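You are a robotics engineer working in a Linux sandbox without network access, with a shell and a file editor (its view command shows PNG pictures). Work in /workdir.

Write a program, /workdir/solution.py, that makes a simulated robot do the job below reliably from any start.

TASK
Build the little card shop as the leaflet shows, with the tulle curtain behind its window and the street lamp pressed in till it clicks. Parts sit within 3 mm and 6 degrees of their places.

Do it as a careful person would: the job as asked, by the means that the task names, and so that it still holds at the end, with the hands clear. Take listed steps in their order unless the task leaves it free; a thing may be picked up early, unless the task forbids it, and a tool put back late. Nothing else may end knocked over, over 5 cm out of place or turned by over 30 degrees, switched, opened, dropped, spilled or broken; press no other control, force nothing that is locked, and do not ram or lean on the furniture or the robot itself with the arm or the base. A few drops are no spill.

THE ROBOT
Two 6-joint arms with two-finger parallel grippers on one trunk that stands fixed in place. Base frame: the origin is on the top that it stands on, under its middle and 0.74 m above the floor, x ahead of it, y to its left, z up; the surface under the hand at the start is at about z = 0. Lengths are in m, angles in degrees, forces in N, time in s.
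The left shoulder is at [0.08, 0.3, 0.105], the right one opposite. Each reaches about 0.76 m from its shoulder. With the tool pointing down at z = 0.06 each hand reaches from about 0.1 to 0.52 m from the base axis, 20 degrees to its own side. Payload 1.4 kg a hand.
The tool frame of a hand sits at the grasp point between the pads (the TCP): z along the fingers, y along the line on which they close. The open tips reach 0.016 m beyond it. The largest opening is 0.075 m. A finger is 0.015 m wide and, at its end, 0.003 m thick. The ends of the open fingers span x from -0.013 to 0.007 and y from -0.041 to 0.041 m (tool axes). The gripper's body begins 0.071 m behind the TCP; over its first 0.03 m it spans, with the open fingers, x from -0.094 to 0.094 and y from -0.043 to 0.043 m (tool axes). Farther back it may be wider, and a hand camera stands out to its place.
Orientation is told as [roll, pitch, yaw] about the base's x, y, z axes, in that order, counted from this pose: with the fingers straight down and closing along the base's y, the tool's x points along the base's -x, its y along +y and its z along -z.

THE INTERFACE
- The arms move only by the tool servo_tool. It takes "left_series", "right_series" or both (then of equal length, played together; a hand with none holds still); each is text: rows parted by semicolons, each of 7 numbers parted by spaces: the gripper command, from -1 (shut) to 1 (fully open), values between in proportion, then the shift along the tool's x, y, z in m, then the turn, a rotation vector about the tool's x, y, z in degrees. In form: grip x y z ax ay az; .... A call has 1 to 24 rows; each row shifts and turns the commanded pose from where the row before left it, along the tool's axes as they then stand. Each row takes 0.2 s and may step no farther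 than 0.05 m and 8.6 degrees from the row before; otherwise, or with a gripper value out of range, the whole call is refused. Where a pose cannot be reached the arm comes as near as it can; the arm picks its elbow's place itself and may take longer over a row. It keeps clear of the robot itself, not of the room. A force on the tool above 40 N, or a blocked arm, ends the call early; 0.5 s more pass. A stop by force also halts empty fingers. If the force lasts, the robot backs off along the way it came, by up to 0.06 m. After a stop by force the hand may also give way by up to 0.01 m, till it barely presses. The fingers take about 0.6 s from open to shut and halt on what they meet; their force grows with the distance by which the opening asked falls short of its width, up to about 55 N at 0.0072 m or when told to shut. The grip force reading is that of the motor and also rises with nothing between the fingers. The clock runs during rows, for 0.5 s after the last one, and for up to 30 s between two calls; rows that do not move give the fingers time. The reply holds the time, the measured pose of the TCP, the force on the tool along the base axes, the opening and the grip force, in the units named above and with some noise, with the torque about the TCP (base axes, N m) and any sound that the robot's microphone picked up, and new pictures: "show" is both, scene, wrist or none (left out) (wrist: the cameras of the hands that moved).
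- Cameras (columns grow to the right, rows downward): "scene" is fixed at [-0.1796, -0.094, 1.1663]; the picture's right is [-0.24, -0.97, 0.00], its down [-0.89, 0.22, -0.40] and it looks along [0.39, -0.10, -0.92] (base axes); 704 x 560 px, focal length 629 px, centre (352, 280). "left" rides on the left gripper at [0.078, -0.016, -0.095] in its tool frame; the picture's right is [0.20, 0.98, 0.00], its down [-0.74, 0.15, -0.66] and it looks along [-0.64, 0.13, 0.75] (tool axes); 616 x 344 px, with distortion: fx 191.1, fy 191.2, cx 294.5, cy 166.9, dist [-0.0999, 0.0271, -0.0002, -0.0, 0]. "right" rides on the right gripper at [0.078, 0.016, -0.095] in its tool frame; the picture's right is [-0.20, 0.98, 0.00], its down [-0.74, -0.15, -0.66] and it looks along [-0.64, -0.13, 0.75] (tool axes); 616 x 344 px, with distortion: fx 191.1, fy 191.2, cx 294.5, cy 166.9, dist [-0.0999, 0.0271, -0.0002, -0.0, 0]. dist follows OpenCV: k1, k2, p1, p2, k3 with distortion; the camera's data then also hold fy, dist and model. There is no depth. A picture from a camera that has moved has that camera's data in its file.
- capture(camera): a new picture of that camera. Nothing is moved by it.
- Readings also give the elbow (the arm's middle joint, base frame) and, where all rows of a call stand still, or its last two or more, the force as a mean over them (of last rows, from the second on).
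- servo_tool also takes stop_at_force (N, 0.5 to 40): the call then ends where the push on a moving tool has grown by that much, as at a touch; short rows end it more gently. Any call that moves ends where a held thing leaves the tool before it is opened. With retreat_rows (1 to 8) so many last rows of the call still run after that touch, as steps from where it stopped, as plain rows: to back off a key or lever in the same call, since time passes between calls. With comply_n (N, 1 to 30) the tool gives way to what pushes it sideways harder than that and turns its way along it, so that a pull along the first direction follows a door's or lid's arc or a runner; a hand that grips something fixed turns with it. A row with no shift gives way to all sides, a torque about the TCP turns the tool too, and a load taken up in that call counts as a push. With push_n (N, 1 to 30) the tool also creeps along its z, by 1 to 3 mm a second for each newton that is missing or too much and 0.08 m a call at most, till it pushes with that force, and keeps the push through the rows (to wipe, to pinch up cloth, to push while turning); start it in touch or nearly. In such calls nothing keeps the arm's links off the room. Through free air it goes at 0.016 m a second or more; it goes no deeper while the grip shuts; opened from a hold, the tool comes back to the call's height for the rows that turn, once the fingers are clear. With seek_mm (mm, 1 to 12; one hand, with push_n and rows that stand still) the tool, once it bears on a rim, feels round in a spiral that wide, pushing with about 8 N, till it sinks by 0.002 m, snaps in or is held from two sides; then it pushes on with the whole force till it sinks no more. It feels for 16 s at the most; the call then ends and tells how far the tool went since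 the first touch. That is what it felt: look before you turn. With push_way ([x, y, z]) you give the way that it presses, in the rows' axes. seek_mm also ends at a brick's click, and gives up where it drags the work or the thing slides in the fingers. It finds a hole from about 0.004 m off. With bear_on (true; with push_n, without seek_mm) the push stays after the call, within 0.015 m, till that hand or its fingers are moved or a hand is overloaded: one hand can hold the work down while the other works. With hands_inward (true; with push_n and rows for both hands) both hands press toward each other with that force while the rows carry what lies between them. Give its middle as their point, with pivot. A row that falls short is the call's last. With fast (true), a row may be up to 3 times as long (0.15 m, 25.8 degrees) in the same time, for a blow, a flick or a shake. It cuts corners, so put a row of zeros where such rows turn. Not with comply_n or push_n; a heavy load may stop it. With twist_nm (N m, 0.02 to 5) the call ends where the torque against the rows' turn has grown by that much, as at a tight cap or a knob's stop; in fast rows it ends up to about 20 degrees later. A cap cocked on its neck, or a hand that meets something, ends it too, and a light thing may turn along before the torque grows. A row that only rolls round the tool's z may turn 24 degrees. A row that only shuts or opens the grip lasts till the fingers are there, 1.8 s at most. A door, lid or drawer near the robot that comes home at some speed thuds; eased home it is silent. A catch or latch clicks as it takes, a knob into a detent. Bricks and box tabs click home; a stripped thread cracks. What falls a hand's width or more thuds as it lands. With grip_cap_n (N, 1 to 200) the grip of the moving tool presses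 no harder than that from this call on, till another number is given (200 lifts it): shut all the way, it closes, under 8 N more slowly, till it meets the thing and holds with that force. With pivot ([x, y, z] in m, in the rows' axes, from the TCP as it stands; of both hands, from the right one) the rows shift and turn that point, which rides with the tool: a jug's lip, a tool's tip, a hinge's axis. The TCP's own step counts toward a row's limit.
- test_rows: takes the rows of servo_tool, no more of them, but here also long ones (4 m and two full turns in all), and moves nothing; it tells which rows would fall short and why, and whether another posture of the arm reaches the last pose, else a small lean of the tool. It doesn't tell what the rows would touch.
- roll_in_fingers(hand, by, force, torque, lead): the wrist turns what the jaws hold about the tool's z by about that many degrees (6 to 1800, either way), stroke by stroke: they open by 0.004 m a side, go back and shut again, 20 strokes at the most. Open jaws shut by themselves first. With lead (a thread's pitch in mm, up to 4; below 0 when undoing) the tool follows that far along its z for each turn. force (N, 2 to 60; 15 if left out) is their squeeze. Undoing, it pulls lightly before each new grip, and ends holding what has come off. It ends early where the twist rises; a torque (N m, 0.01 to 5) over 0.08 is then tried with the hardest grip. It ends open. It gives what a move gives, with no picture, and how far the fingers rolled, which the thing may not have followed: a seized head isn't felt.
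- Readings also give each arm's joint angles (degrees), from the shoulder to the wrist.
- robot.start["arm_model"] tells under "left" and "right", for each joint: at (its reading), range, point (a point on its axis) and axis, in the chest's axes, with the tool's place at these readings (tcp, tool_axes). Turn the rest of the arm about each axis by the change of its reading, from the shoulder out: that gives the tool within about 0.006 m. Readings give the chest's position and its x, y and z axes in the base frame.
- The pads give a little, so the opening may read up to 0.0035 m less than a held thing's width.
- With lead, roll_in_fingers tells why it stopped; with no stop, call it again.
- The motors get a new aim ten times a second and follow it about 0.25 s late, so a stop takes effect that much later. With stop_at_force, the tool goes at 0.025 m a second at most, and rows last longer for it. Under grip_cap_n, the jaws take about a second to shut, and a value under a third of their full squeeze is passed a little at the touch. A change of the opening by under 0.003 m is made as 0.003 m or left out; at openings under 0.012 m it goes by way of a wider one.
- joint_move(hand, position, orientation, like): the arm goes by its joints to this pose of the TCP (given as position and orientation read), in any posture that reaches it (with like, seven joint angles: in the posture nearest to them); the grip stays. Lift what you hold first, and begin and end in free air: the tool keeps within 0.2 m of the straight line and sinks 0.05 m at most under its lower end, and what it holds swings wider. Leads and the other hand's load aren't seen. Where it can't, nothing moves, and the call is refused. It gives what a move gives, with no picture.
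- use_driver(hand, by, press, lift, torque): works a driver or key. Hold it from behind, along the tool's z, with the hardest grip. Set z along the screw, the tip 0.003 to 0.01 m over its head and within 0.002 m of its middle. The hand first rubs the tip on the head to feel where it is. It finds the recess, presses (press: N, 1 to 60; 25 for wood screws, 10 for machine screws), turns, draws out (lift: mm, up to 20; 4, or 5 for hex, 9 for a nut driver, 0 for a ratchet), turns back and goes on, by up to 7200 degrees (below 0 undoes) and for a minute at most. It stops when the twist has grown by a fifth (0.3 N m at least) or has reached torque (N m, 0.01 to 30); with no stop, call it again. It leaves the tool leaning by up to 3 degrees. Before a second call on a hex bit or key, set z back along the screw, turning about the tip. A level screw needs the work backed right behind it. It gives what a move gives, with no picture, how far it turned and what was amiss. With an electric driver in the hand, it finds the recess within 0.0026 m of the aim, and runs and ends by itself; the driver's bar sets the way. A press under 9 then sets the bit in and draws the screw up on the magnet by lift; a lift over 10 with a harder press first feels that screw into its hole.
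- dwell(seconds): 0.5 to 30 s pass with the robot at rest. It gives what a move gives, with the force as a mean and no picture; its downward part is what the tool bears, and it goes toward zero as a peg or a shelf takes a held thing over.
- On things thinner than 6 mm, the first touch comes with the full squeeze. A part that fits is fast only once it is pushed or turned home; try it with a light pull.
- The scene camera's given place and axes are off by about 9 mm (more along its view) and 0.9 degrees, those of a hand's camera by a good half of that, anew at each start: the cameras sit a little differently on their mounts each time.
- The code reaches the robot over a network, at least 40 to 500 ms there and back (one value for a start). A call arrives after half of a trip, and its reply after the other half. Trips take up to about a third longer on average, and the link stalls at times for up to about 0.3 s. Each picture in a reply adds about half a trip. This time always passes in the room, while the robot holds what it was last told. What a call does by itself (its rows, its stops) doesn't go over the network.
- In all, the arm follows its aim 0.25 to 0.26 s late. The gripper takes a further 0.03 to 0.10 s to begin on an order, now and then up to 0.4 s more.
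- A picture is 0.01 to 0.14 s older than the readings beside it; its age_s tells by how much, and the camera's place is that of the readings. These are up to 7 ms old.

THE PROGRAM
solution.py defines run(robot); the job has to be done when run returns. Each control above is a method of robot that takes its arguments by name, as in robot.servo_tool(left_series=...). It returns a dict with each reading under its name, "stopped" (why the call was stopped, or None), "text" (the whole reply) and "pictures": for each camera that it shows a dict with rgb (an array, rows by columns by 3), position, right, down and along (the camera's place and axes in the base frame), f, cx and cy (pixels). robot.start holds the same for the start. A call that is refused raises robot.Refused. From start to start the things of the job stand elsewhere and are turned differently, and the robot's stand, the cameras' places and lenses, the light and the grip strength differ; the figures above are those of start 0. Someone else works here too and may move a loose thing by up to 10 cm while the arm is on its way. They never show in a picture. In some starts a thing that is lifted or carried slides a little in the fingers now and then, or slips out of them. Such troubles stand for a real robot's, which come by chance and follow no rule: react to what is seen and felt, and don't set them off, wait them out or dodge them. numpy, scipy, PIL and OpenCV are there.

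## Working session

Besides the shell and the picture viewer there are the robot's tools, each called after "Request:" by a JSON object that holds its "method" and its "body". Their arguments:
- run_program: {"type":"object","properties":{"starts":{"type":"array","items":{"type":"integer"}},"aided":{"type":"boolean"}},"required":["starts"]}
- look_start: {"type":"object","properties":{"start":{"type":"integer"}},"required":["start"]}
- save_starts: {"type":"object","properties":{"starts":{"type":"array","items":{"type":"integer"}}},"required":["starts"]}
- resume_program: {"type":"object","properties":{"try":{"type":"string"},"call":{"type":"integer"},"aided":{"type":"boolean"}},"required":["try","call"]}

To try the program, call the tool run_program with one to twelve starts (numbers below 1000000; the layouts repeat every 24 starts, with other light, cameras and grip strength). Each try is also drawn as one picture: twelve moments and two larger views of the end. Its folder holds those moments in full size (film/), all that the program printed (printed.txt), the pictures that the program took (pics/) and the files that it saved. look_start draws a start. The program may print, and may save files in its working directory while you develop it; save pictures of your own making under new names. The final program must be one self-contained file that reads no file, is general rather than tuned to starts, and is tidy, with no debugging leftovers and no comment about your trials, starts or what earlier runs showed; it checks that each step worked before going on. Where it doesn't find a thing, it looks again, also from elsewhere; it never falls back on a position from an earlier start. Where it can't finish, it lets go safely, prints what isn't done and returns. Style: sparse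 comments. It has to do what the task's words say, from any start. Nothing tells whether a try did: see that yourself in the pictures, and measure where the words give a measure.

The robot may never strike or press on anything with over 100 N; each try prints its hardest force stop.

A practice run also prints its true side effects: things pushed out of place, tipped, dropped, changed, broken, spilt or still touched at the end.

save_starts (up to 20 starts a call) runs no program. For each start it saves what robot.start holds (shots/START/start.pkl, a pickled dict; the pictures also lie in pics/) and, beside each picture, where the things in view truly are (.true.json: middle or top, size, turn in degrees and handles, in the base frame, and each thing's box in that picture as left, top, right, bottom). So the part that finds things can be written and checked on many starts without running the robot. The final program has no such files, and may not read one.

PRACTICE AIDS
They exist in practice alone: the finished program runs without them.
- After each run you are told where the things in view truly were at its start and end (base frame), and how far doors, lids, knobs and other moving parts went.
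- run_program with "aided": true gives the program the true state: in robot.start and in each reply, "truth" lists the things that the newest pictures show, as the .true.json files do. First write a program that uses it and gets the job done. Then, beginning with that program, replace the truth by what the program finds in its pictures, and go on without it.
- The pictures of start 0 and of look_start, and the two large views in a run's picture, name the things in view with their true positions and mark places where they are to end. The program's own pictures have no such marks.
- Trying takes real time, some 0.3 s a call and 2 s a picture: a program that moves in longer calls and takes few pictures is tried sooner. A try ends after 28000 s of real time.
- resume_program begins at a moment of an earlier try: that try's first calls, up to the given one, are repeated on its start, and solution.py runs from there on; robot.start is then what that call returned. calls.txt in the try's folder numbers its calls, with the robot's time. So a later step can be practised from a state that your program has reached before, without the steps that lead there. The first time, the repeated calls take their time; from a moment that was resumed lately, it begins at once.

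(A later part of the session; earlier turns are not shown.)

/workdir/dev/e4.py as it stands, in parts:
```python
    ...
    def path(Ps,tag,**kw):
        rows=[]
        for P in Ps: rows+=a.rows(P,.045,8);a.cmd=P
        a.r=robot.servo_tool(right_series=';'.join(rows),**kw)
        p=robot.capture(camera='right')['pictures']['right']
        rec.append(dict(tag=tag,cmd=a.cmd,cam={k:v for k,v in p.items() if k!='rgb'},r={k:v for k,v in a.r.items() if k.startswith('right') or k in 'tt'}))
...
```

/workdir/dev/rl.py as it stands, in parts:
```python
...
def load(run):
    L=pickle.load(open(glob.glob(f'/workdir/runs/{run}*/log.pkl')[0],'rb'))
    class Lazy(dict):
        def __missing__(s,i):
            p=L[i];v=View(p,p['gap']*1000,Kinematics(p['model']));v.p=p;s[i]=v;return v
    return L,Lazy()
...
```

```bash
cd /workdir; cat src/g_arm.py src/h_plan.py src/i_job.py
```

```text
# ---------------------------------------------------------------- motion

LAG = np.array([.2, .45, .42, .27, .4, .33])
STIFFNESS = np.array([80, 80, 80, 40, 10, 10.])


class Trouble(Exception):
    """A step did not go as it should."""


class Arm:
    """The right arm; q is what its motors read and aim what they were last told."""

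    def __init__(self, robot):
        self.robot, self.model = robot, Kinematics(USUAL)
        self.note(robot.start)
        self.aim, self.opening = self.q, self.gap
        self.sag, self.in_step = np.array([0, .45, -.5, .2, 0, 0]), False

    def note(self, reply):
        roll, pitch, yaw = reply['right_orientation']
        self.q = MOTORS.joints(shift(*np.asarray(reply['right_position']) * 1000) @ turn('z', yaw)
                               @ turn('y', pitch) @ turn('x', roll) @ DOWN)
        self.gap, self.reply = max(reply['right_finger_gap'] * 1000, 0), reply

    @property
    def pose(self):
        return self.model.pose(self.q)

    def send(self, path, **options):
        """Plays joint angles as rows, with more rows between those that lie far apart."""
        aims = [self.aim]
        for q in np.reshape(path, (-1, 6)):
            step = vector(inv(MOTORS.pose(aims[-1])) @ MOTORS.pose(q))
            size = max(np.linalg.norm(step[:3]) / 32, np.linalg.norm(step[3:]) / 7,
                       np.abs(q - aims[-1]).max() / 8)
            aims.extend(np.linspace(aims[-1], q, int(size) + 2)[1:])
        poses = MOTORS.pose(aims)
        rows = ['%.4f %.6f %.6f %.6f %.4f %.4f %.4f' % (min(self.opening / 37.5 - 1, 1), *v[:3] / 1000, *v[3:])
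                for v in vector(inv(poses[:-1]) @ poses[1:])]
        for i in range(0, len(rows), 24):
            self.note(self.robot.servo_tool(right_series=';'.join(rows[i:i + 24]), **options))
            if self.reply['stopped']:
                self.aim, self.in_step = self.q, False
                raise Trouble(self.reply['stopped'])
        self.aim = aims[-1]

    def go(self, path, free=True, **options):
        """Follows a path, allowing for each joint's sag and friction; in free air it learns the sag."""
        path = np.reshape(path, (-1, 6))
        steps = np.diff(np.vstack([self.q, path]), axis=0)
        self.send(path - self.sag + LAG * np.clip(steps / .12, -1, 1), **options)
        if free:
            if np.linalg.norm(self.pose[:3, 3] - self.model.pose(path[-1])[:3, 3]) > 9:
                raise Trouble('the hand did not get where it was sent')
            self.sag += .6 * (self.q - path[-1]) * (np.abs(steps[-1]) > .4)

    def nudge(self, step):
        """Moves some joints by a little, each with a run-up, while friction holds the others."""
        q, moved = self.q + step, step != 0
        rest = np.where(moved, q - self.sag, self.aim)
        self.send(rest + moved * (LAG * np.c_[[-1, -1, 1, 1, 0]] - np.c_[[.5, .5, 0, 0, 0]]))
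        self.sag += .4 * (self.q - q) * moved

    def ease(self):
        """Takes the strain off the joints."""
        self.send(self.q - self.sag)

    def dip(self, angle):
        """Turns the shoulder alone, which lowers or raises the hand along a known arc."""
        aim = np.tile(self.aim, (3, 1))
        aim[:, 1] = self.q[1] - self.sag[1] + np.sign(angle) * LAG[1] + angle * np.array([.4, .8, 1])
        self.send(aim)

    def press(self, point, force):
        """Bears straight down with a force at a frame fixed to the tool."""
        down = -(self.pose @ point)[2, :3]
        turns = np.degrees(np.degrees(force * down @ self.model.jacobian(self.q, point)[:3] / 1000) / STIFFNESS)
        self.send(np.linspace(self.aim, self.q - self.sag + turns + LAG * np.clip(turns, -1, 1), 4)[1:])

    def set_aim(self):
        """Ties the servo's aim to a known pose; for free air only."""
        self.aim, T = self.q, MOTORS.pose(self.q)
        angles = Rotation.from_matrix((T @ DOWN)[:3, :3]).as_euler('xyz', degrees=True)
        self.note(self.robot.joint_move(hand='right', position=(T[:3, 3] / 1000).tolist(),
                                        orientation=angles.tolist(),
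                                        like=self.reply['right_joint angles']))
        self.in_step = True

    def fingers(self, opening, force=200):
        self.opening = opening
        self.send(self.aim, grip_cap_n=force)

    def look(self):
        return View(self.robot.capture(camera='right')['pictures']['right'], self.gap, self.model)


def within_reach(model, hands, pivots, most):
    """Leans poses outward about the pivots by as little as the joints allow.

    Gives the joint angles (NaN where no lean will do) and the lean.
    """
    angles = np.linspace(0, most, 17)
    wrist = (hands @ inv(WRIST_TO_TCP))[..., :3, 3] - BASE
    hinge = shift(*np.moveaxis(pivots, -1, 0)) @ turn('z', np.degrees(np.arctan2(wrist[..., 1], wrist[..., 0])))
    q = model.joints(hinge[..., None, :, :] @ turn('y', -angles) @ (inv(hinge) @ hands)[..., None, :, :])
    ok = model.room(q) > 1
    first = ok.argmax(-1)
    q = np.take_along_axis(q, first[..., None, None], -2)[..., 0, :]
    return np.where(ok.any(-1)[..., None], q, np.nan), angles[first]


def straight(a, b, step=8.):
    """Poses from a (left out) to b."""
    v = vector(inv(a) @ b)
    n = int(max(np.linalg.norm(v[:3]) / step, np.linalg.norm(v[3:]) / step * 2)) + 1
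    return a @ frame(np.linspace(0, 1, n + 1)[1:, None] * v)


class Space:
    """Knows what stands in the way of the hand and its load."""

    def __init__(self, model, obstacles, gap, load=None):
        self.model, self.obstacles = model, obstacles + [(ROOM, np.eye(4))]
        self.bodies = [(hand_shape(round(gap)), np.eye(4)), (CAMERA, np.eye(4))] + ([load] if load else [])
        self.corners = np.vstack([apply(T, shape.corners) for shape, T in self.bodies])

    def height(self, hands):
        return apply(hands, self.corners)[..., 2].min(-1)

    def clearance(self, q):
        shoulder, elbow, forearm, hands = self.model.links(np.reshape(q, (-1, 6)))
        out = [separation(shape, hands @ T, self.obstacles + [(ARM_FOOT, np.eye(4))])
               for shape, T in self.bodies]
        bones = np.concatenate([apply(shoulder, grid([0], [0], range(100, 265, 40))),
                                apply(elbow, grid(range(0, 245, 40), [0], [50])),
                                forearm[:, None, :3, 3]], 1)
        out += [shape.distance(apply(inv(T), bones), 65).min(1) - 35 for shape, T in self.obstacles]
        return np.min(out, 0)

    def column(self, q, ceiling):
        """Joint angles that lift the hand from q till all of it is over the ceiling."""
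        path, T = [q], self.model.pose(q)
        foot = self.corners[apply(T, self.corners)[:, 2].argmin()]
        while self.height(T) < ceiling:
            T = shift(z=min(15, ceiling + 1 - self.height(T))) @ T
            q, _ = within_reach(self.model, T, apply(T, [foot])[0], 10)
            if np.isnan(q).any() or len(path) > 20:
                raise Trouble('no way up for the hand')
            T = self.model.pose(q)
            path.append(q)

    def route(self, a, b, ceiling):
        """Joint angles from a to b, with the forearm raised so as to pass over everything."""
        path = np.linspace(a, b, int(np.abs(b - a).max() / 6) + 2)
        need = min(self.clearance([a, b]).min(), 25) - 1
        floor = min(self.height(self.model.pose([a, b])).min(), ceiling) - 1
        bow = np.sin(np.linspace(0, np.pi, len(path)))[:, None] ** .6
        for elbow, shoulder in sorted(grid(range(0, 41, 4), range(0, 31, 10)).tolist(), key=sum):
            q = path - bow.round(6) * [0, shoulder, elbow - shoulder * .7, 0, 0, 0]
            if (self.model.room(q[1:]).min() > 0 and self.height(self.model.pose(q)).min() > floor
                    and self.clearance(q).min() > need):
                return q[1:]
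        raise Trouble('no free way for the arm')


# ---------------------------------------------------------------- choosing a grasp

def grasps(part):
    """Poses of the TCP in a part's frame, with the side, tilt and hold of each."""
    step = 15 if part.round else 90 if part.shape in (COUNTER, CHIMNEY) else 180
    ways = grid(range(0, 360, step), span(55, 5), range(len(part.holds)))
    x, z = part.holds[ways[:, 2].astype(int)].T
    return shift(x, 0, z) @ turn('z', ways[:, 0]) @ turn('y', ways[:, 1]) @ DOWN, ways


def width(part, grasp):
    """The part's breadth between the fingers."""
    corners = part.shape.corners
    return 2 * apply(inv(grasp), corners[corners[:, 2] > grasp[2, 3] - 14])[:, 1].max()


def site_cost(model, obstacles, part, site, poses, rise, play):
    """How awkward each grasp is for a part at a site, with the fingers open by play."""
    sites = shift(z=[0, rise]) @ site
    q, lean = within_reach(model, sites[:, None] @ poses, sites[:, None, :3, 3], 4)
    cost = 2 * np.exp(-model.room(q).min(0).clip(0) / 3) + 2 * lean[0] + lean[1]
    cost[~(q[..., 2].min(0) > 26)] = np.inf
    gaps = np.round([width(part, G) + play for G in poses])
    for gap in np.unique(gaps):
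        k, space = (gaps == gap) & np.isfinite(cost), Space(model, obstacles, gap)
        if k.any():
            clear = np.minimum(space.clearance(q[0, k]), space.height(site @ poses[k]))
            cost[k] += np.where(clear > 1, 6 * np.exp(-clear.clip(0) / 2.5), np.inf)
    return cost


def rank_grasps(model, obstacles, part, start, goal):
    """(cost, grasp, goal) for the ways to carry a part from start to goal, best first."""
    poses, ways = grasps(part)
    take = site_cost(model, obstacles, part, start, poses, 20, 20)
    take += (ways[:, 1] / 25) ** 2 + np.linalg.norm(poses[:, :3, 3] - poses[0, :3, 3], axis=1) / 25
    leave = site_cost(model, obstacles, part, goal, poses, part.depth + 4, 9)
    spin = ways[None, :, 0] - ways[:, None, 0]
    turned = (turn('z', spin)[..., :2, :2] @ poses[:, None, :2, 3:])[..., 0]
    same = ((spin * part.turns % 360 == 0) & (ways[None, :, 1] == ways[:, None, 1])
            & (poses[None, :, 2, 3] == poses[:, None, 2, 3]) & (np.abs(turned - poses[:, :2, 3]).max(-1) < .1))
    cost = np.where(same, take[:, None] + leave, np.inf)
    best = zip(*np.unravel_index(np.argsort(cost, None)[:30], cost.shape))
    return [(cost[i, j], poses[i], goal @ turn('z', spin[i, j])) for i, j in best if np.isfinite(cost[i, j])]


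# ---------------------------------------------------------------- the work

EYE = np.eye(4)
FEEL = np.vstack([np.zeros((2, 3)), circle(1.1, 0, sides=6), circle(2.2, 0, sides=10)])


def spread_out(q, count):
    """Of many joint angles, a few that differ as much as can be."""
    chosen = [0]
    for _ in range(count - 1):
        apart = np.linalg.norm((q[:, None] - q[chosen]) * [1.5, 1, 1, 1, 1, .5], axis=2)
        chosen.append(apart.min(1).argmax())
    return list(q[chosen])


def misfit(part, a, b):
    """The farthest that any corner of a part lies from itself between two poses."""
    return np.linalg.norm(apply(a, part.shape.corners) - apply(b, part.shape.corners), axis=1).max()


class Builder:
    def __init__(self, robot):
        self.arm, self.random = Arm(robot), np.random.default_rng(1)
        self.plinth, self.rack = Thing('plinth', PLINTH), Thing('rack', RACK)
        self.parts, self.load = kit(self.plinth), None
        self.margin = 45

    # moving about

    def obstacles(self, *others):
        return [(thing.shape, thing.pose) for thing in [self.plinth, self.rack] + self.parts
                if thing.local is not None and thing not in others]

    def space(self, *others):
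        load = self.load and (self.load.shape, self.load.local)
        return Space(self.arm.model, self.obstacles(self.load, *others), max(self.arm.gap, self.arm.opening), load)

    def ceiling(self):
        return self.margin + max([POST_TOP] + [apply(T, shape.corners)[:, 2].max() for shape, T in self.obstacles(self.load)])

    def rise(self):
        path = self.space().column(self.arm.q, self.ceiling())
        if len(path) > 1:
            self.arm.go(path[1:])
        if not self.arm.in_step:
            self.arm.set_aim()

    def travel(self, q):
        self.rise()
        self.arm.go(self.space().route(self.arm.q, q, self.ceiling()))

    def joints(self, hand, pivot):
        q, _ = within_reach(self.arm.model, hand, pivot, 6)
        if np.isnan(q).any():
            raise Trouble('out of reach')
        return q

    def way_down(self, hand, pivot):
        """Joint angles from over the ceiling down to a pose of the hand."""
        return self.space().column(self.joints(hand, pivot), self.ceiling())[::-1]

    # looking

    def viewpoints(self, target, near, far, count=20000):
        """Joint angles, over the ceiling, from which the camera has a point well in view."""
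        model, space, draw = self.arm.model, self.space(), lambda a, b: self.random.uniform(a, b, count)
        cameras = turn('z', draw(-180, 180)) @ turn('x', draw(-40, 40)) @ turn('y', draw(-40, 40)) @ DOWN @ MOUNT
        rays = (cameras[:, :3, :3] @ unit(np.c_[draw(-.7, .7), draw(-.5, -.2), np.ones(count)])[..., None])[..., 0]
        cameras[:, :3, 3] = target - rays * draw(near, far)[:, None]
        hands = cameras @ inv(model.mount)
        k = (rays[:, 2] < -.6) & (np.linalg.norm(hands[:, :2, 3] - BASE[:2], axis=1) > 150)
        q = model.joints(hands[k])
        q = q[(model.room(q) > 3) & (q[:, 0] < 50) & (q[:, 2] > 30)][:1000]
        q = q[space.height(model.pose(q)) > self.ceiling() + 8][:400]
        return q[space.clearance(q) > 25]

    def tour(self, stops):
        """Takes a picture at each of the joint angles, the nearest first."""
        views = []
        while stops:
            self.travel(stops.pop(np.abs(stops - self.arm.q).max(1).argmin()))
            views.append(self.arm.look())
        return views

    def watch(self, targets, near, far):
        """Takes a picture of each of the points, from a place that is not far to go to."""
        views = []
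        for target in targets:
            q = self.viewpoints(target, near, far)
            if len(q):
                views += self.tour([q[np.abs(q - self.arm.q).max(1).argsort()[len(q) // 20]]])
        return views

    def sweep(self):
        """Pictures of the whole work place."""
        rounds = [(r, a) for r, way in ((440, 1), (190, -1)) for a in [25, -8, -40, -72, -105][::way]]
        return self.watch([apply(shift(*BASE) @ turn('z', a), [(r, 0, 0)])[0] for r, a in rounds], 280, 340)

    def floors(self, views):
        """Those of the pictures in which the plinth's floor can be read."""
        for view in views:
            view.board = read_floor(view, [view.fingers])
        return [view for view in views if view.board]

    def calibrate(self, floors):
        """Looks at the plinth from all round and fits the arm to that; gives the pictures."""
        for _ in range(4):
            self.plinth.put(level(floors[-1].camera @ floors[-1].board[0], 0))
            views = self.tour(spread_out(self.viewpoints(apply(self.plinth.pose, [(0, 25, FLOOR)])[0], 170, 300), 9))
            fresh = self.floors(views)
            for used in (floors + fresh, fresh) if len(fresh) > 5 else ():
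                model, errors = calibrate(self.arm.model, used)
                self.errors = errors
                if errors.max() < 4:
                    self.arm.model = model
                    used[-1].place(model)
                    self.plinth.put(level(used[-1].camera @ used[-1].board[0], 0))
                    return views
            floors = fresh or floors
        raise Trouble('the arm could not be calibrated')

    def screens(self, view, *others):
        return [view.fingers] + self.obstacles(*others)

    def track_plinth(self, view):
        """Renews the plinth's pose from a picture and tells whether that went well."""
        screens = self.screens(view, self.plinth)
        view.board = read_floor(view, screens, self.plinth.pose)
        if view.board:
            T, cov = view.camera @ view.board[0], view.board[1]
            off = vector(inv(T) @ level(T, 0))[2:5]
            self.plinth.put(T @ frame(cov[:, 2:5] @ np.linalg.solve(cov[2:5, 2:5] + np.diag([.5, .15, .15]) ** 2, off)))
            return True
        prior = level(self.plinth.pose, 0)
        T, support = align(PLINTH, self.plinth.pose, [(view, EYE, screens)], prior, (2, 2, .3, .1, .1, 1))
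        view.dbg = support
        if support > .4:
            self.plinth.put(T)
        return support > .4

    def sights(self, views, *others):
        return [(view, EYE, self.screens(view, *others)) for view in views]

    def locate(self, thing, views, reach=10):
        """Renews the pose of a thing that stands on the table or in the rack; gives the support."""
        if thing.base is self.rack:
            self.locate(self.rack, views, reach)
            thing.local = thing.slot
            ranges, spread = (span(6, 1.5), span(1.5, .5), 0, span(3, .5), 0, 0), (4, 1, .3, 2, .2, .4)
            T, support = fit(thing.shape, thing.pose, self.sights(views, thing), ranges, spread)
        else:
            yaws = 0 if getattr(thing, 'round', False) else span(reach * .6, 1.5)
            ranges, spread = (span(reach, 1.5), span(reach, 1.5), 0, 0, 0, yaws), (9, 9, .3, .1, .1, np.max(yaws) + .1)
            T, support = fit(thing.shape, level(thing.pose, 0), self.sights(views, thing), ranges, spread, 1.)
        thing.put(T, thing.base)
        return support

    def check_load(self, views):
        """Renews the pose of the part in the hand."""
        part = self.load
        part.local, support = align(part.shape, part.local, [(v, v.hand, [v.fingers]) for v in views],
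                                    self.taken, (.7, .4, .5, .5, 1, .5), about=inv(self.taken))
        return support

    # handling

    def pick(self, part, grasp):
        arm, breadth = self.arm, width(part, grasp)
        arm.opening = breadth + 20
        over = shift(z=part.shape.high[2] - grasp[2, 3] + 26)
        self.travel(self.way_down(over @ part.pose @ grasp, part.pose[:3, 3])[0])
        views = [arm.look()]
        a = self.locate(part, views)
        arm.go(self.way_down(over @ part.pose @ grasp, part.pose[:3, 3]))
        views.append(arm.look())
        self.supports = a, self.locate(part, views, 4)
        hand = level(part.pose, 0) @ grasp
        hand[:3, 3] = (part.pose @ grasp)[:3, 3]
        q = self.joints(hand, hand[:3, 3])
        arm.go(arm.model.joints(straight(arm.pose, arm.model.pose(q))), stop_at_force=15)
        arm.ease()
        arm.fingers(0, part.force)
        if abs(arm.gap + 1 - breadth) > 1.5 + breadth / 6:
            raise Trouble('the fingers did not close on it')
        self.load = part
        off = vector(inv(arm.pose) @ part.pose @ grasp)
        part.base, part.local = arm, frame(off * [1, 0, 1, 0, 1, 0]) @ inv(grasp)
        self.taken, self.grip = part.local, arm.gap
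        arm.go(arm.model.joints(straight(arm.pose, shift(z=16) @ arm.pose, 4)))
        self.in_hand = [arm.look()]
        self.rise()
        self.in_hand.append(arm.look())
        self.supports += self.check_load(self.in_hand),

    def carry_to(self, pose):
        """Joint angles that bring the part in the hand to a pose."""
        return self.joints(pose @ inv(self.load.local), pose[:3, 3])

    def sight(self):
        """Renews the poses of the part in the hand and of what it goes into."""
        view = self.arm.look()
        self.track_plinth(view)
        if self.load.host is not self.plinth:
            roof = self.load.host
            T, view.dbg = fit(ROOF, roof.pose, self.sights([view], roof, self.load) , (span(3, 1), span(3, 1), span(3, 1), 0, 0, 0),
                              (3, 3, 3, .5, .5, 1))
            roof.put(T, self.plinth)
        self.in_hand.append(view)
        self.check_load(self.in_hand[-3:])

    def line_up(self, part):
        """Brings the part in the hand to just over its mouth."""
        def way(height):
            over = part.goal @ shift(z=part.depth + height)
            return self.way_down(over @ inv(part.local), over[:3, 3])
        self.travel(way(15)[0])
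        self.sight()
        self.arm.go(way(8))
        self.sight()

    def landing(self, mouth):
        """Where the shoulder alone would set the load down.

        Gives the other joints' errors there, the same in mm, the shoulder's turn, and its turn per mm.
        """
        model, q, part = self.arm.model, self.arm.q.copy(), self.load
        J = model.jacobian(q, part.local)
        for _ in range(3):
            miss = vector(inv(mouth) @ model.pose(q) @ part.local)
            q[1] -= miss[2] / J[2, 1]
        used = [0, 1, 3] if part.round else [0, 1, 3, 5]
        rows = [0, 1, 2, 5][:len(used)]
        error = np.zeros(6)
        error[used] = np.linalg.solve(J[rows][:, used], miss[rows])
        error[1] = 0
        lever = np.hypot(J[0], J[1]) + np.abs(np.radians(J[5])) * part.shape.high[0]
        return error, np.abs(error) * lever, q[1] - self.arm.q[1], -1 / J[2, 1]

    def take_aim(self, mouth):
        for within in np.linspace(.3, .6, 8):
            error, size, *_ = self.landing(mouth)
            if size.max() < within:
                break
            self.arm.nudge(-error * (size >= within))

    def height(self, part):
        """How far a part is above its seat."""
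        return (inv(part.goal) @ part.pose)[2, 3]

    def lower(self, part, height, **options):
        """Moves the part in the hand straight to a height above its seat."""
        now = self.height(part)
        x, y = (inv(part.goal) @ part.pose)[:2, 3]
        heights = np.linspace(now, height, int(abs(now - height) / 5) + 3)[1:]
        self.arm.go([self.carry_to(part.goal @ shift(x, y, h)) for h in heights], free=False, **options)

    def enter(self, part):
        """Lowers the part into its mouth, feeling round for it where it is not met at once."""
        arm = self.arm
        for n, (x, y, _) in enumerate(FEEL):
            arm.ease()
            mouth = part.goal @ shift(x, y, part.depth)
            arm.go(self.carry_to(mouth) - [0, 4 * self.landing(mouth)[3], 0, 0, 0, 0])
            arm.ease()
            if n % 3 == 0:
                self.sight()
                mouth = part.goal @ shift(x, y, part.depth)
            self.take_aim(mouth)
            *_, drop, per_mm = self.landing(mouth)
            arm.dip(drop + 4 * per_mm)
            self.lower(part, part.depth - 10)
            if self.height(part) < part.depth - part.entry:
                return
            self.lower(part, part.depth + 4)
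        raise Trouble('it would not go in')

    def push_home(self, part):
        if part.depth > 20:
            self.lower(part, -3, stop_at_force=18)
        for force in (8, 14, 20, 26, 32) if part.name == 'lamp' else (6,):
            self.arm.press(part.local, force)
            if 'click' in self.arm.reply['text']:
                break

    def prop(self, part):
        """The curtain cannot stand free in its loose slot: leans it a little on the slot's rear rim."""
        x, y, _ = (inv(self.plinth.pose) @ part.pose)[:3, 3]
        rim = self.plinth.pose @ shift(x, y, FLOOR)
        upright = shift(*(part.pose - part.goal)[:2, 3]) @ part.goal
        leaned = rim @ shift(y=2) @ turn('x', -1.5) @ inv(rim) @ upright
        self.lower(part, 3)
        self.arm.go([self.carry_to(shift(z=z) @ leaned) for z in (3, 3, 1, -1, -3)], free=False)

    def release(self, part):
        self.arm.ease()
        breadth = self.grip + 1
        if part.name == 'curtain':
            self.arm.fingers(breadth + 3)
        self.arm.fingers(breadth + 9)
        self.load = None
        part.put(part.goal, part.host)
        self.rise()
```

```bash
cd /workdir; cat dev/hook.py dev/x4.py dev/x5.py dev/rl.py dev/lib.py dev/resume.py mk.sh
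```

```text
# ================================================================ dev
import pickle, time
np.set_printoptions(precision=2, suppress=True, linewidth=170)
LOG = []; TAG = ['']; TRUTH = {}
NAMES = {'counter': 'little shop counter', 'dress form': 'little dress form', 'lamp': 'little street lamp', 'roof': 'lattice roof',
         'chimney': 'brick chimney', 'left pot': 'little rose pot', 'right pot': 'little rose pot', 'curtain': 'tulle curtain',
         'rear wall': 'striped rear wall', 'left wall': 'short side wall', 'right wall': 'short side wall', 'gate': 'arched gate',
         'front wall': 'shop front wall', 'sign': 'roof sign', 'plinth': 'shop plinth'}
B = [None]


def note_truth(r):
    d = {}
    for t in r.get('truth') or []:
        T = shift(t['centre'][0] * 1000, t['centre'][1] * 1000, t['foot_top_z'][0] * 1000) @ turn('z', t['yaw'])
        if not any(np.linalg.norm(T - U) < 3 for U, _ in d.get(t['name'], [])):
            d.setdefault(t['name'], []).append((T, t))
    TRUTH.update(d)
    return d


def _look(self):
    r = self.robot.capture(camera='right'); p = dict(r['pictures']['right']); note_truth(r); b = B[0]
    v = View(p, self.gap, self.model); v.index = len(LOG)
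    p.update(tag=TAG[0], gap=self.gap / 1000, truth=r.get('truth'), q=self.q, aim=self.aim, model=self.model.values,
             things={t.name: (t.pose, t.local if t is b.load else None) for t in [b.plinth, b.rack] + b.parts if t.local is not None})
    LOG.append(p)
    return v
Arm.look = _look


def save():
    pickle.dump(LOG, open('log.pkl', 'wb'))


def true_in_plinth(name, near=None):
    P = TRUTH['shop plinth'][0][0]
    l = [(vector(inv(P) @ T)[[0, 1, 2, 5]], t['tilt']) for T, t in TRUTH.get(NAMES[name], [])]
    return l if near is None or not l else min(l, key=lambda x: np.linalg.norm(x[0][:2] - near[:2, 3]))


def from_truth(b, robot):
    """coarse poses from the truth, calibration, and the poses again in the calibrated world"""
    note_truth(robot.start); note_truth(robot.capture(camera='scene')); first = dict(TRUTH)

    def assign(A):
        b.rack.put(A @ level(first['shop front wall'][0][0], 0) @ shift(0, -56)); used = {}
        for p in b.parts:
            if p.slot is not None: p.put(b.rack.pose @ p.slot, b.rack)
            else:
                l = first.get(NAMES[p.name]) or TRUTH.get(NAMES[p.name], []); k = used[NAMES[p.name]] = used.get(NAMES[p.name], -1) + 1
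                if k < len(l): p.put(A @ l[k][0])
    b.plinth.put(first['shop plinth'][0][0]); assign(np.eye(4))
    b.arm.opening = 10; TAG[0] = 'cal'
    print('cal', b.calibrate(), b.arm.model.values)
    P, Q = b.plinth.pose, TRUTH['shop plinth'][0][0]
    a = np.angle(complex(*(P[:2, 3] - BASE[:2])) / complex(*(Q[:2, 3] - BASE[:2])), deg=True); A = shift(*BASE) @ turn('z', a) @ shift(*-BASE)
    assign(shift(*(P - A @ Q)[:2, 3]) @ A)


def extra(r):
    return [l[:230] for l in r['text'].split('\n') if not l.startswith(('left', 'chest', 'right_', 't:', 'truth', 'right joints'))]


CALLS = []; STATES = {}; RESUME = None; COUNT = [0]


class Spy:
    def __init__(self, robot): self._r = robot
    def __getattr__(self, k):
        f = getattr(self._r, k)
        if k not in ('servo_tool', 'capture', 'joint_move', 'dwell'): return f
        def g(**kw):
            COUNT[0] += 1
            r = f(**kw)
            if k != 'capture':
                CALLS.append(dict(n=COUNT[0], kind=k, tag=TAG[0], t=r['t'], force=r['right_ft_force'], torque=r['right_wrist_torque'], gap=r['right_finger_gap'], extra=extra(r), stopped=r['stopped'],
                                  joints=r['right_joint angles'], opts={a: v for a, v in kw.items() if a != 'right_series'}))
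                if r['stopped'] or CALLS[-1]['extra']: print('   !! call', COUNT[0], r['stopped'], CALLS[-1]['extra'])
            return r
        return g


_send = Arm.send
def _send2(self, path, **o):
    _send(self, path, **o); CALLS[-1].update(aim=self.aim.copy(), q=self.q.copy(), sag=self.sag.copy())
Arm.send = _send2


def snapshot(b):
    a = b.arm
    STATES[COUNT[0]] = pickle.loads(pickle.dumps(dict(n=COUNT[0], tag=TAG[0], model=a.model.values, arm={k: getattr(a, k) for k in ('aim', 'sag', 'opening', 'in_step')}, load=b.load and b.load.name,
        b={k: v for k, v in vars(b).items() if k in ('taken', 'grip')}, truth=TRUTH,
        things={t.name: ('arm' if t.base is a else t.base and t.base.name, t.local, getattr(t, 'seat', None)) for t in [b.plinth, b.rack] + b.parts})))
    return COUNT[0]


def restore(b, S):
    a = b.arm; a.model = Kinematics(S['model']); vars(a).update(S['arm']); vars(b).update(S['b']); COUNT[0] = S['n']; TRUTH.update(S['truth'])
    by = {t.name: t for t in [b.plinth, b.rack] + b.parts}; by['arm'] = a; by[None] = None
    for n, (base, local, seat) in S['things'].items():
        by[n].base, by[n].local = by[base], local
        if seat is not None: by[n].seat = seat
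    b.load = by[S['load']]; b.in_hand = []


def save():
    pickle.dump(LOG, open('log.pkl', 'wb')); pickle.dump((CALLS, STATES), open('calls.pkl', 'wb'))

def wrap_print(name, show):
    f = getattr(Builder, name)
    def g(self, *a, **k):
        r = f(self, *a, **k); show(self, *a); return r
    setattr(Builder, name, g)
def rel(b): return vector(inv(b.load.goal) @ b.load.pose)
wrap_print('lower', lambda b, p, h: print('   lower %.0f' % h, rel(b), 'F', b.arm.reply['right_ft_force']))
wrap_print('prop', lambda b, p: print('   prop', rel(b), 'F', b.arm.reply['right_ft_force']))
wrap_print('sight', lambda b: print('   sight', vector(b.load.local @ inv(b.taken)), np.array(b.in_hand[-1].dbg).round(2)))
_press = Arm.press
def _p(self, point, force):
    _press(self, point, force); print('   press', force, rel(B[0]), 'F', self.reply['right_ft_force'])
Arm.press = _p


def run(robot):
    robot = Spy(robot); b = B[0] = Builder(robot); arm = b.arm
    try:
        if RESUME: restore(b, RESUME)
        else:
            TAG[0] = 'sweep'; arm.opening = 10; b.sweep()
            from_truth(b, robot)
        for part in b.parts:
            if part.base is part.host: continue
            TAG[0] = part.name
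            if part.local is None: print('no', part.name); continue
            if b.load is None:
                R = rank_grasps(arm.model, b.obstacles(part), part, part.pose, part.goal)
                if not R: print('no grasp', part.name); continue
                c, grasp, goal = R[0]; part.seat = inv(part.host.pose) @ goal
                print('==', part.name, 'cost %.1f' % c, 'tilt %.0f' % np.degrees(np.arcsin(grasp[2, 0])), grasp[:3, 3], 'pic', len(LOG), 'call', snapshot(b))
                b.pick(part, grasp)
                print(' gap %.1f force %.0f' % (arm.gap, arm.reply['right_grip_force']), np.array(b.supports), 'call', snapshot(b))
            b.line_up(part)
            if part.name in ('roof', 'lamp'): part.entry = 2.5
            b.enter(part); snapshot(b)
            b.push_home(part)
            if part.name == 'curtain': b.prop(part)
            b.release(part); v = arm.look()
            print(' true', true_in_plinth(part.name, inv(b.plinth.pose) @ part.pose), 'want', vector(inv(b.plinth.pose) @ part.pose)[[0, 1, 2, 5]], 'curtain', true_in_plinth('curtain', np.eye(4))[1], 'gate', true_in_plinth('gate', np.eye(4))[1])
    except (Trouble, robot.Refused) as e:
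        print('TROUBLE', e); arm.look()
    finally:
        save()

def run(robot):
    robot = Spy(robot); b = B[0] = Builder(robot); arm = b.arm
    try:
        TAG[0] = 'sweep'; arm.opening = 10; views = b.sweep(); f = b.floors(views); print('floors', len(f))
        TAG[0] = 'cal'; b.calibrate(f); print(b.errors, arm.model.values)
        arm.look()
    except (Trouble, robot.Refused) as e:
        print('TROUBLE', e); arm.look()
    finally:
        save()
from lib import *
def load(run):
    L=pickle.load(open(glob.glob(f'/workdir/runs/{run}*/log.pkl')[0],'rb'))
    class Lazy(dict):
        def __missing__(s,i):
            p=L[i];v=View(p,p['gap']*1000,Kinematics(p['model']));v.p=p;s[i]=v;return v
    return L,Lazy()
def calls(run): return pickle.load(open(glob.glob(f'/workdir/runs/{run}*/calls.pkl')[0],'rb'))[0]
_pl=Thing('plinth',PLINTH);KIT={p.name:p for p in kit(_pl)};SH={n:p.shape for n,p in KIT.items()};SH.update(plinth=PLINTH,rack=RACK)
def scr(v,*but): return [v.fingers]+[(SH[n],T) for n,(T,_) in v.p['things'].items() if n not in but]
def whole(v,names,S=2.9):
    pts=[]
    for n,col in zip(names,[(0,255,0),(255,0,255),(0,255,255),(255,255,0)]*4):
        T=v.p['things'][n][0];p,_=v.outline(SH[n],T,scr(v,n));pts.append((v.pixel(apply(inv(v.camera)@T,p)),col))
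    return zoom(v,np.array([[0,0],[615,343]]),S=S,pad=0,pts=pts)
NAMES = {'counter': 'little shop counter', 'dress form': 'little dress form', 'lamp': 'little street lamp', 'roof': 'lattice roof',
         'chimney': 'brick chimney', 'left pot': 'little rose pot', 'right pot': 'little rose pot', 'curtain': 'tulle curtain',
         'rear wall': 'striped rear wall', 'left wall': 'short side wall', 'right wall': 'short side wall', 'gate': 'arched gate',
         'front wall': 'shop front wall', 'sign': 'roof sign', 'plinth': 'shop plinth'}
def tr(p,name): return [t for t in p['truth'] or [] if t['name']==NAMES[name]]
def true_centre(p,name):
    """true centre of the held part in my world, by way of the plinth"""
    P=tr(p,'plinth');t=tr(p,name)
    if not P or not t: return None
    t=max(t,key=lambda t:t['centre'][2]);P=P[0];Pt=shift(P['centre'][0]*1000,P['centre'][1]*1000,0)@turn('z',P['yaw'])
    return apply(p['things']['plinth'][0]@inv(Pt),[np.array(t['centre'])*1000])[0]
def episodes(L):
    out={}
    for i,p in enumerate(L):
        if p['tag'] in KIT: out.setdefault(p['tag'],[]).append(i)
    return out
def true_local(L,V,name,idx):
    """true centre in the hand frame"""
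    c=[apply(inv(V[i].hand),[true_centre(L[i],name)])[0] for i in idx if L[i]['things'][name][1] is not None and i>=idx[0]+5 and true_centre(L[i],name) is not None]
    return np.mean(c,0) if c else None
import sys,pickle,glob,time
sys.path.insert(0,'/workdir/dev')
for _f in sorted(glob.glob('/workdir/src/[a-y]_*.py')): exec(compile(open(_f).read(),_f,'exec'))
np.set_printoptions(precision=2,suppress=True,linewidth=190)
from sheet import sheet
def zoom(v,uv,S=5,pad=15,size=None,pts=(),gam=.75,flip=True):
    lo=np.floor(uv.min(0)-pad).astype(int);hi=np.ceil(uv.max(0)+pad).astype(int)
    if size: c=(lo+hi)/2;S=min(size[0]/(hi[0]-lo[0]),size[1]/(hi[1]-lo[1]));lo=c-np.array(size)/S/2;wh=size
    else: wh=tuple(((hi-lo)*S).astype(int))
    A=np.array([[S,0,-lo[0]*S],[0,S,-lo[1]*S]],float)
    if flip: A=-A;A[:,2]+=np.array(wh)-1
    im=cv2.warpAffine((255*(v.rgb[...,::-1]/255)**gam).astype(np.uint8),A,tuple(int(x) for x in wh),flags=cv2.INTER_CUBIC)
    for P,col in pts:
        for p in P@A[:,:2].T+A[:,2]: cv2.circle(im,tuple((p*16).astype(int).tolist()),12,col,-1,cv2.LINE_AA,4)
    return im
def param_fit(build,x,sig,groups,reaches=(4,2.5,2,1.5,1.5),h=.05):
    """build(x)->Shape ; groups: list of dict(T,prior,spread,sights). joint fit of shape params and poses"""
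    x=np.array(x,float)+np.random.default_rng(0).uniform(.002,.01,len(x));x0=x.copy();n=len(x);N=n+6*len(groups);sig=np.array(sig,float)
    for reach in reaches:
        S=build(x);JJ=[];OO=[]
        dP=[]
        for i in range(n):
            # same sampling for the nudged shape
            S2=build(x+1e-5*np.eye(n)[i]);dP.append((S2.points-S.points)/1e-5 if S2.points.shape==S.points.shape else (S.points-build(x-1e-5*np.eye(n)[i]).points)/1e-5)
        dP=np.array(dP);tree=cKDTree(S.points)
        for g,G in enumerate(groups):
            for view,car,scr in G['sights']:
                T=car@G['T'];p,al=view.outline(S,T,scr)
                if not len(p): continue
                uv,nr,ln=view.project_edges(T,p,al);off,c=view.find_edges(uv,nr,reach);k=tree.query(p)[1];A=inv(view.camera)@T
                J=np.zeros((len(p),N));J[:,:n]=((view.pixel(apply(A,p+h*dP[:,k]))-uv)*nr).sum(-1).T/h
                J[:,n+6*g:n+6*g+6]=((view.pixel(apply(A@frame(h*np.eye(6)),p))-uv)*nr).sum(-1).T/h
                JJ.append(J);OO.append(np.c_[off,c*ln,ln])
        J=np.vstack(JJ);off,w0,ln=np.vstack(OO).T
        s=np.concatenate([sig]+[G['spread'] for G in groups]);d=np.concatenate([x-x0]+[vector(inv(G['prior'])@G['T']) for G in groups]);st=np.zeros(N)
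        for sc in np.array([1,.6,.4,.3,.3])*reach:
            w=w0/(1+((off-J@st)/sc)**2)**2;H=J.T*w@J+np.diag(1/s**2);st=np.linalg.solve(H,J.T*w@off-d/s**2)
        x=x+st[:n]
        for g,G in enumerate(groups): G['T']=G['T']@frame(st[n+6*g:n+6*g+6])
    print('support %.2f'%((w0*(np.abs(off-J@st)<.7)).sum()/ln.sum()),'x',x,'\n   sd',np.sqrt(np.diag(np.linalg.inv(H)))[:n])
    return x
def overlay(view,S,T,scr=(),size=(380,380),pad=8,every=1):
    p,al=view.outline(S,T,scr);uv=view.pixel(apply(inv(view.camera)@T,p))
    if not len(uv): return np.zeros(size[::-1]+(3,),np.uint8)
    return zoom(view,uv,size=size,pad=pad,pts=[(uv[::every],(0,255,0))])
"""usage: resume.py RUN CALL -> dev/_state.py"""
import sys,pickle,glob,base64
C,S=pickle.load(open(glob.glob(f'/workdir/runs/{sys.argv[1]}*/calls.pkl')[0],'rb'))
print(sorted(S))
open('/workdir/dev/_state.py','w').write('\nimport base64\nRESUME = pickle.loads(base64.b64decode(%r))\n'%base64.b64encode(pickle.dumps(S[int(sys.argv[2])])))
#!/bin/bash
cd /workdir; cat src/[a-y]_*.py "$@" > solution.py; python -c "import solution" && wc -l solution.py
```

View /workdir/start0/pics/000_scene.png

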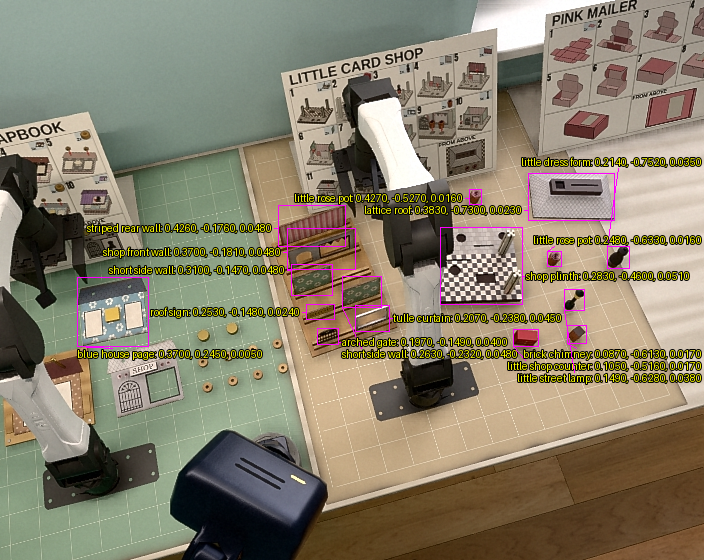

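```bash
cd /workdir; cat dev/sheet.py; ls runs; ls runs/020_start1 runs/020_start1/pics | head -50; cat > /tmp/s1.py <<'E'
import sys; sys.path.insert(0,'/workdir/dev')
from rl import *
L,V=load('020_start1')
ims=[cv2.rotate(L[i]['rgb'][...,::-1],cv2.ROTATE_180) for i in range(12)]
cv2.imwrite('/workdir/v/a.png',np.vstack([np.hstack(ims[i:i+3]) for i in range(0,12,3)]))
print(L[0]['truth'][0])
E
python /tmp/s1.py
```

```text
import cv2,numpy as np,pickle,sys
def sheet(ims,cols,name='v/a.jpg',labels=None):
    ims=[np.ascontiguousarray(i) for i in ims]
    if labels is not None:
        for i,l in zip(ims,labels): cv2.putText(i,str(l),(4,16),0,.55,(0,255,255),1)
    while len(ims)%cols: ims.append(ims[0]*0)
    cv2.imwrite(name,np.vstack([np.hstack(ims[r:r+cols]) for r in range(0,len(ims),cols)]),[1,92])
if __name__=='__main__':
    L=pickle.load(open(sys.argv[1],'rb'));idx=eval(sys.argv[2]);cols=int(sys.argv[3])
    idx=[i for i in idx if i<len(L)]
    sheet([L[i]['rgb'][::-1,::-1,::-1] for i in idx],cols,sys.argv[4] if len(sys.argv)>4 else 'v/a.jpg',[f"{i} {L[i]['tag']}" for i in idx])
003_start8
004_start2
005_start2
006_start19
006_start2
006_start7
007_start7
007_start9
008_start7
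009_start12
009_start2
009_start7
009_start9
010_start7
011_start7
012_start7
013_start7
014_start7
015_start7
016_start7
017_start7
018_start7
019_start0
019_start7
020_start1
020_start11
020_start14
020_start16
020_start18
020_start2
020_start21
020_start22
020_start23
020_start3
020_start4
020_start9
runs/020_start1:
calls.pkl
calls.txt
film
film.png
log.pkl
pics
printed.txt
solution.py

runs/020_start1/pics:
000_left.json
000_left.png
000_right.json
000_right.png
000_scene.json
000_scene.png
005_right.json
005_right.png
007_right.json
007_right.png
010_right.json
010_right.png
012_right.json
012_right.png
015_right.json
015_right.png
017_right.json
017_right.png
020_right.json
020_right.png
022_right.json
022_right.png
024_right.json
024_right.png
027_right.json
027_right.png
030_right.json
030_right.png
033_right.json
033_right.png
035_right.json
035_right.png
038_right.json
038_right.png
040_right.json
040_right.png
043_right.json
043_right.png
045_right.json
{'name': 'shop plinth', 'centre': [0.132, -0.477, 0.051], 'size': [0.2, 0.16, 0.101], 'yaw': -176.0, 'tilt': 0, 'foot_top_z': [0.0, 0.101]}
```

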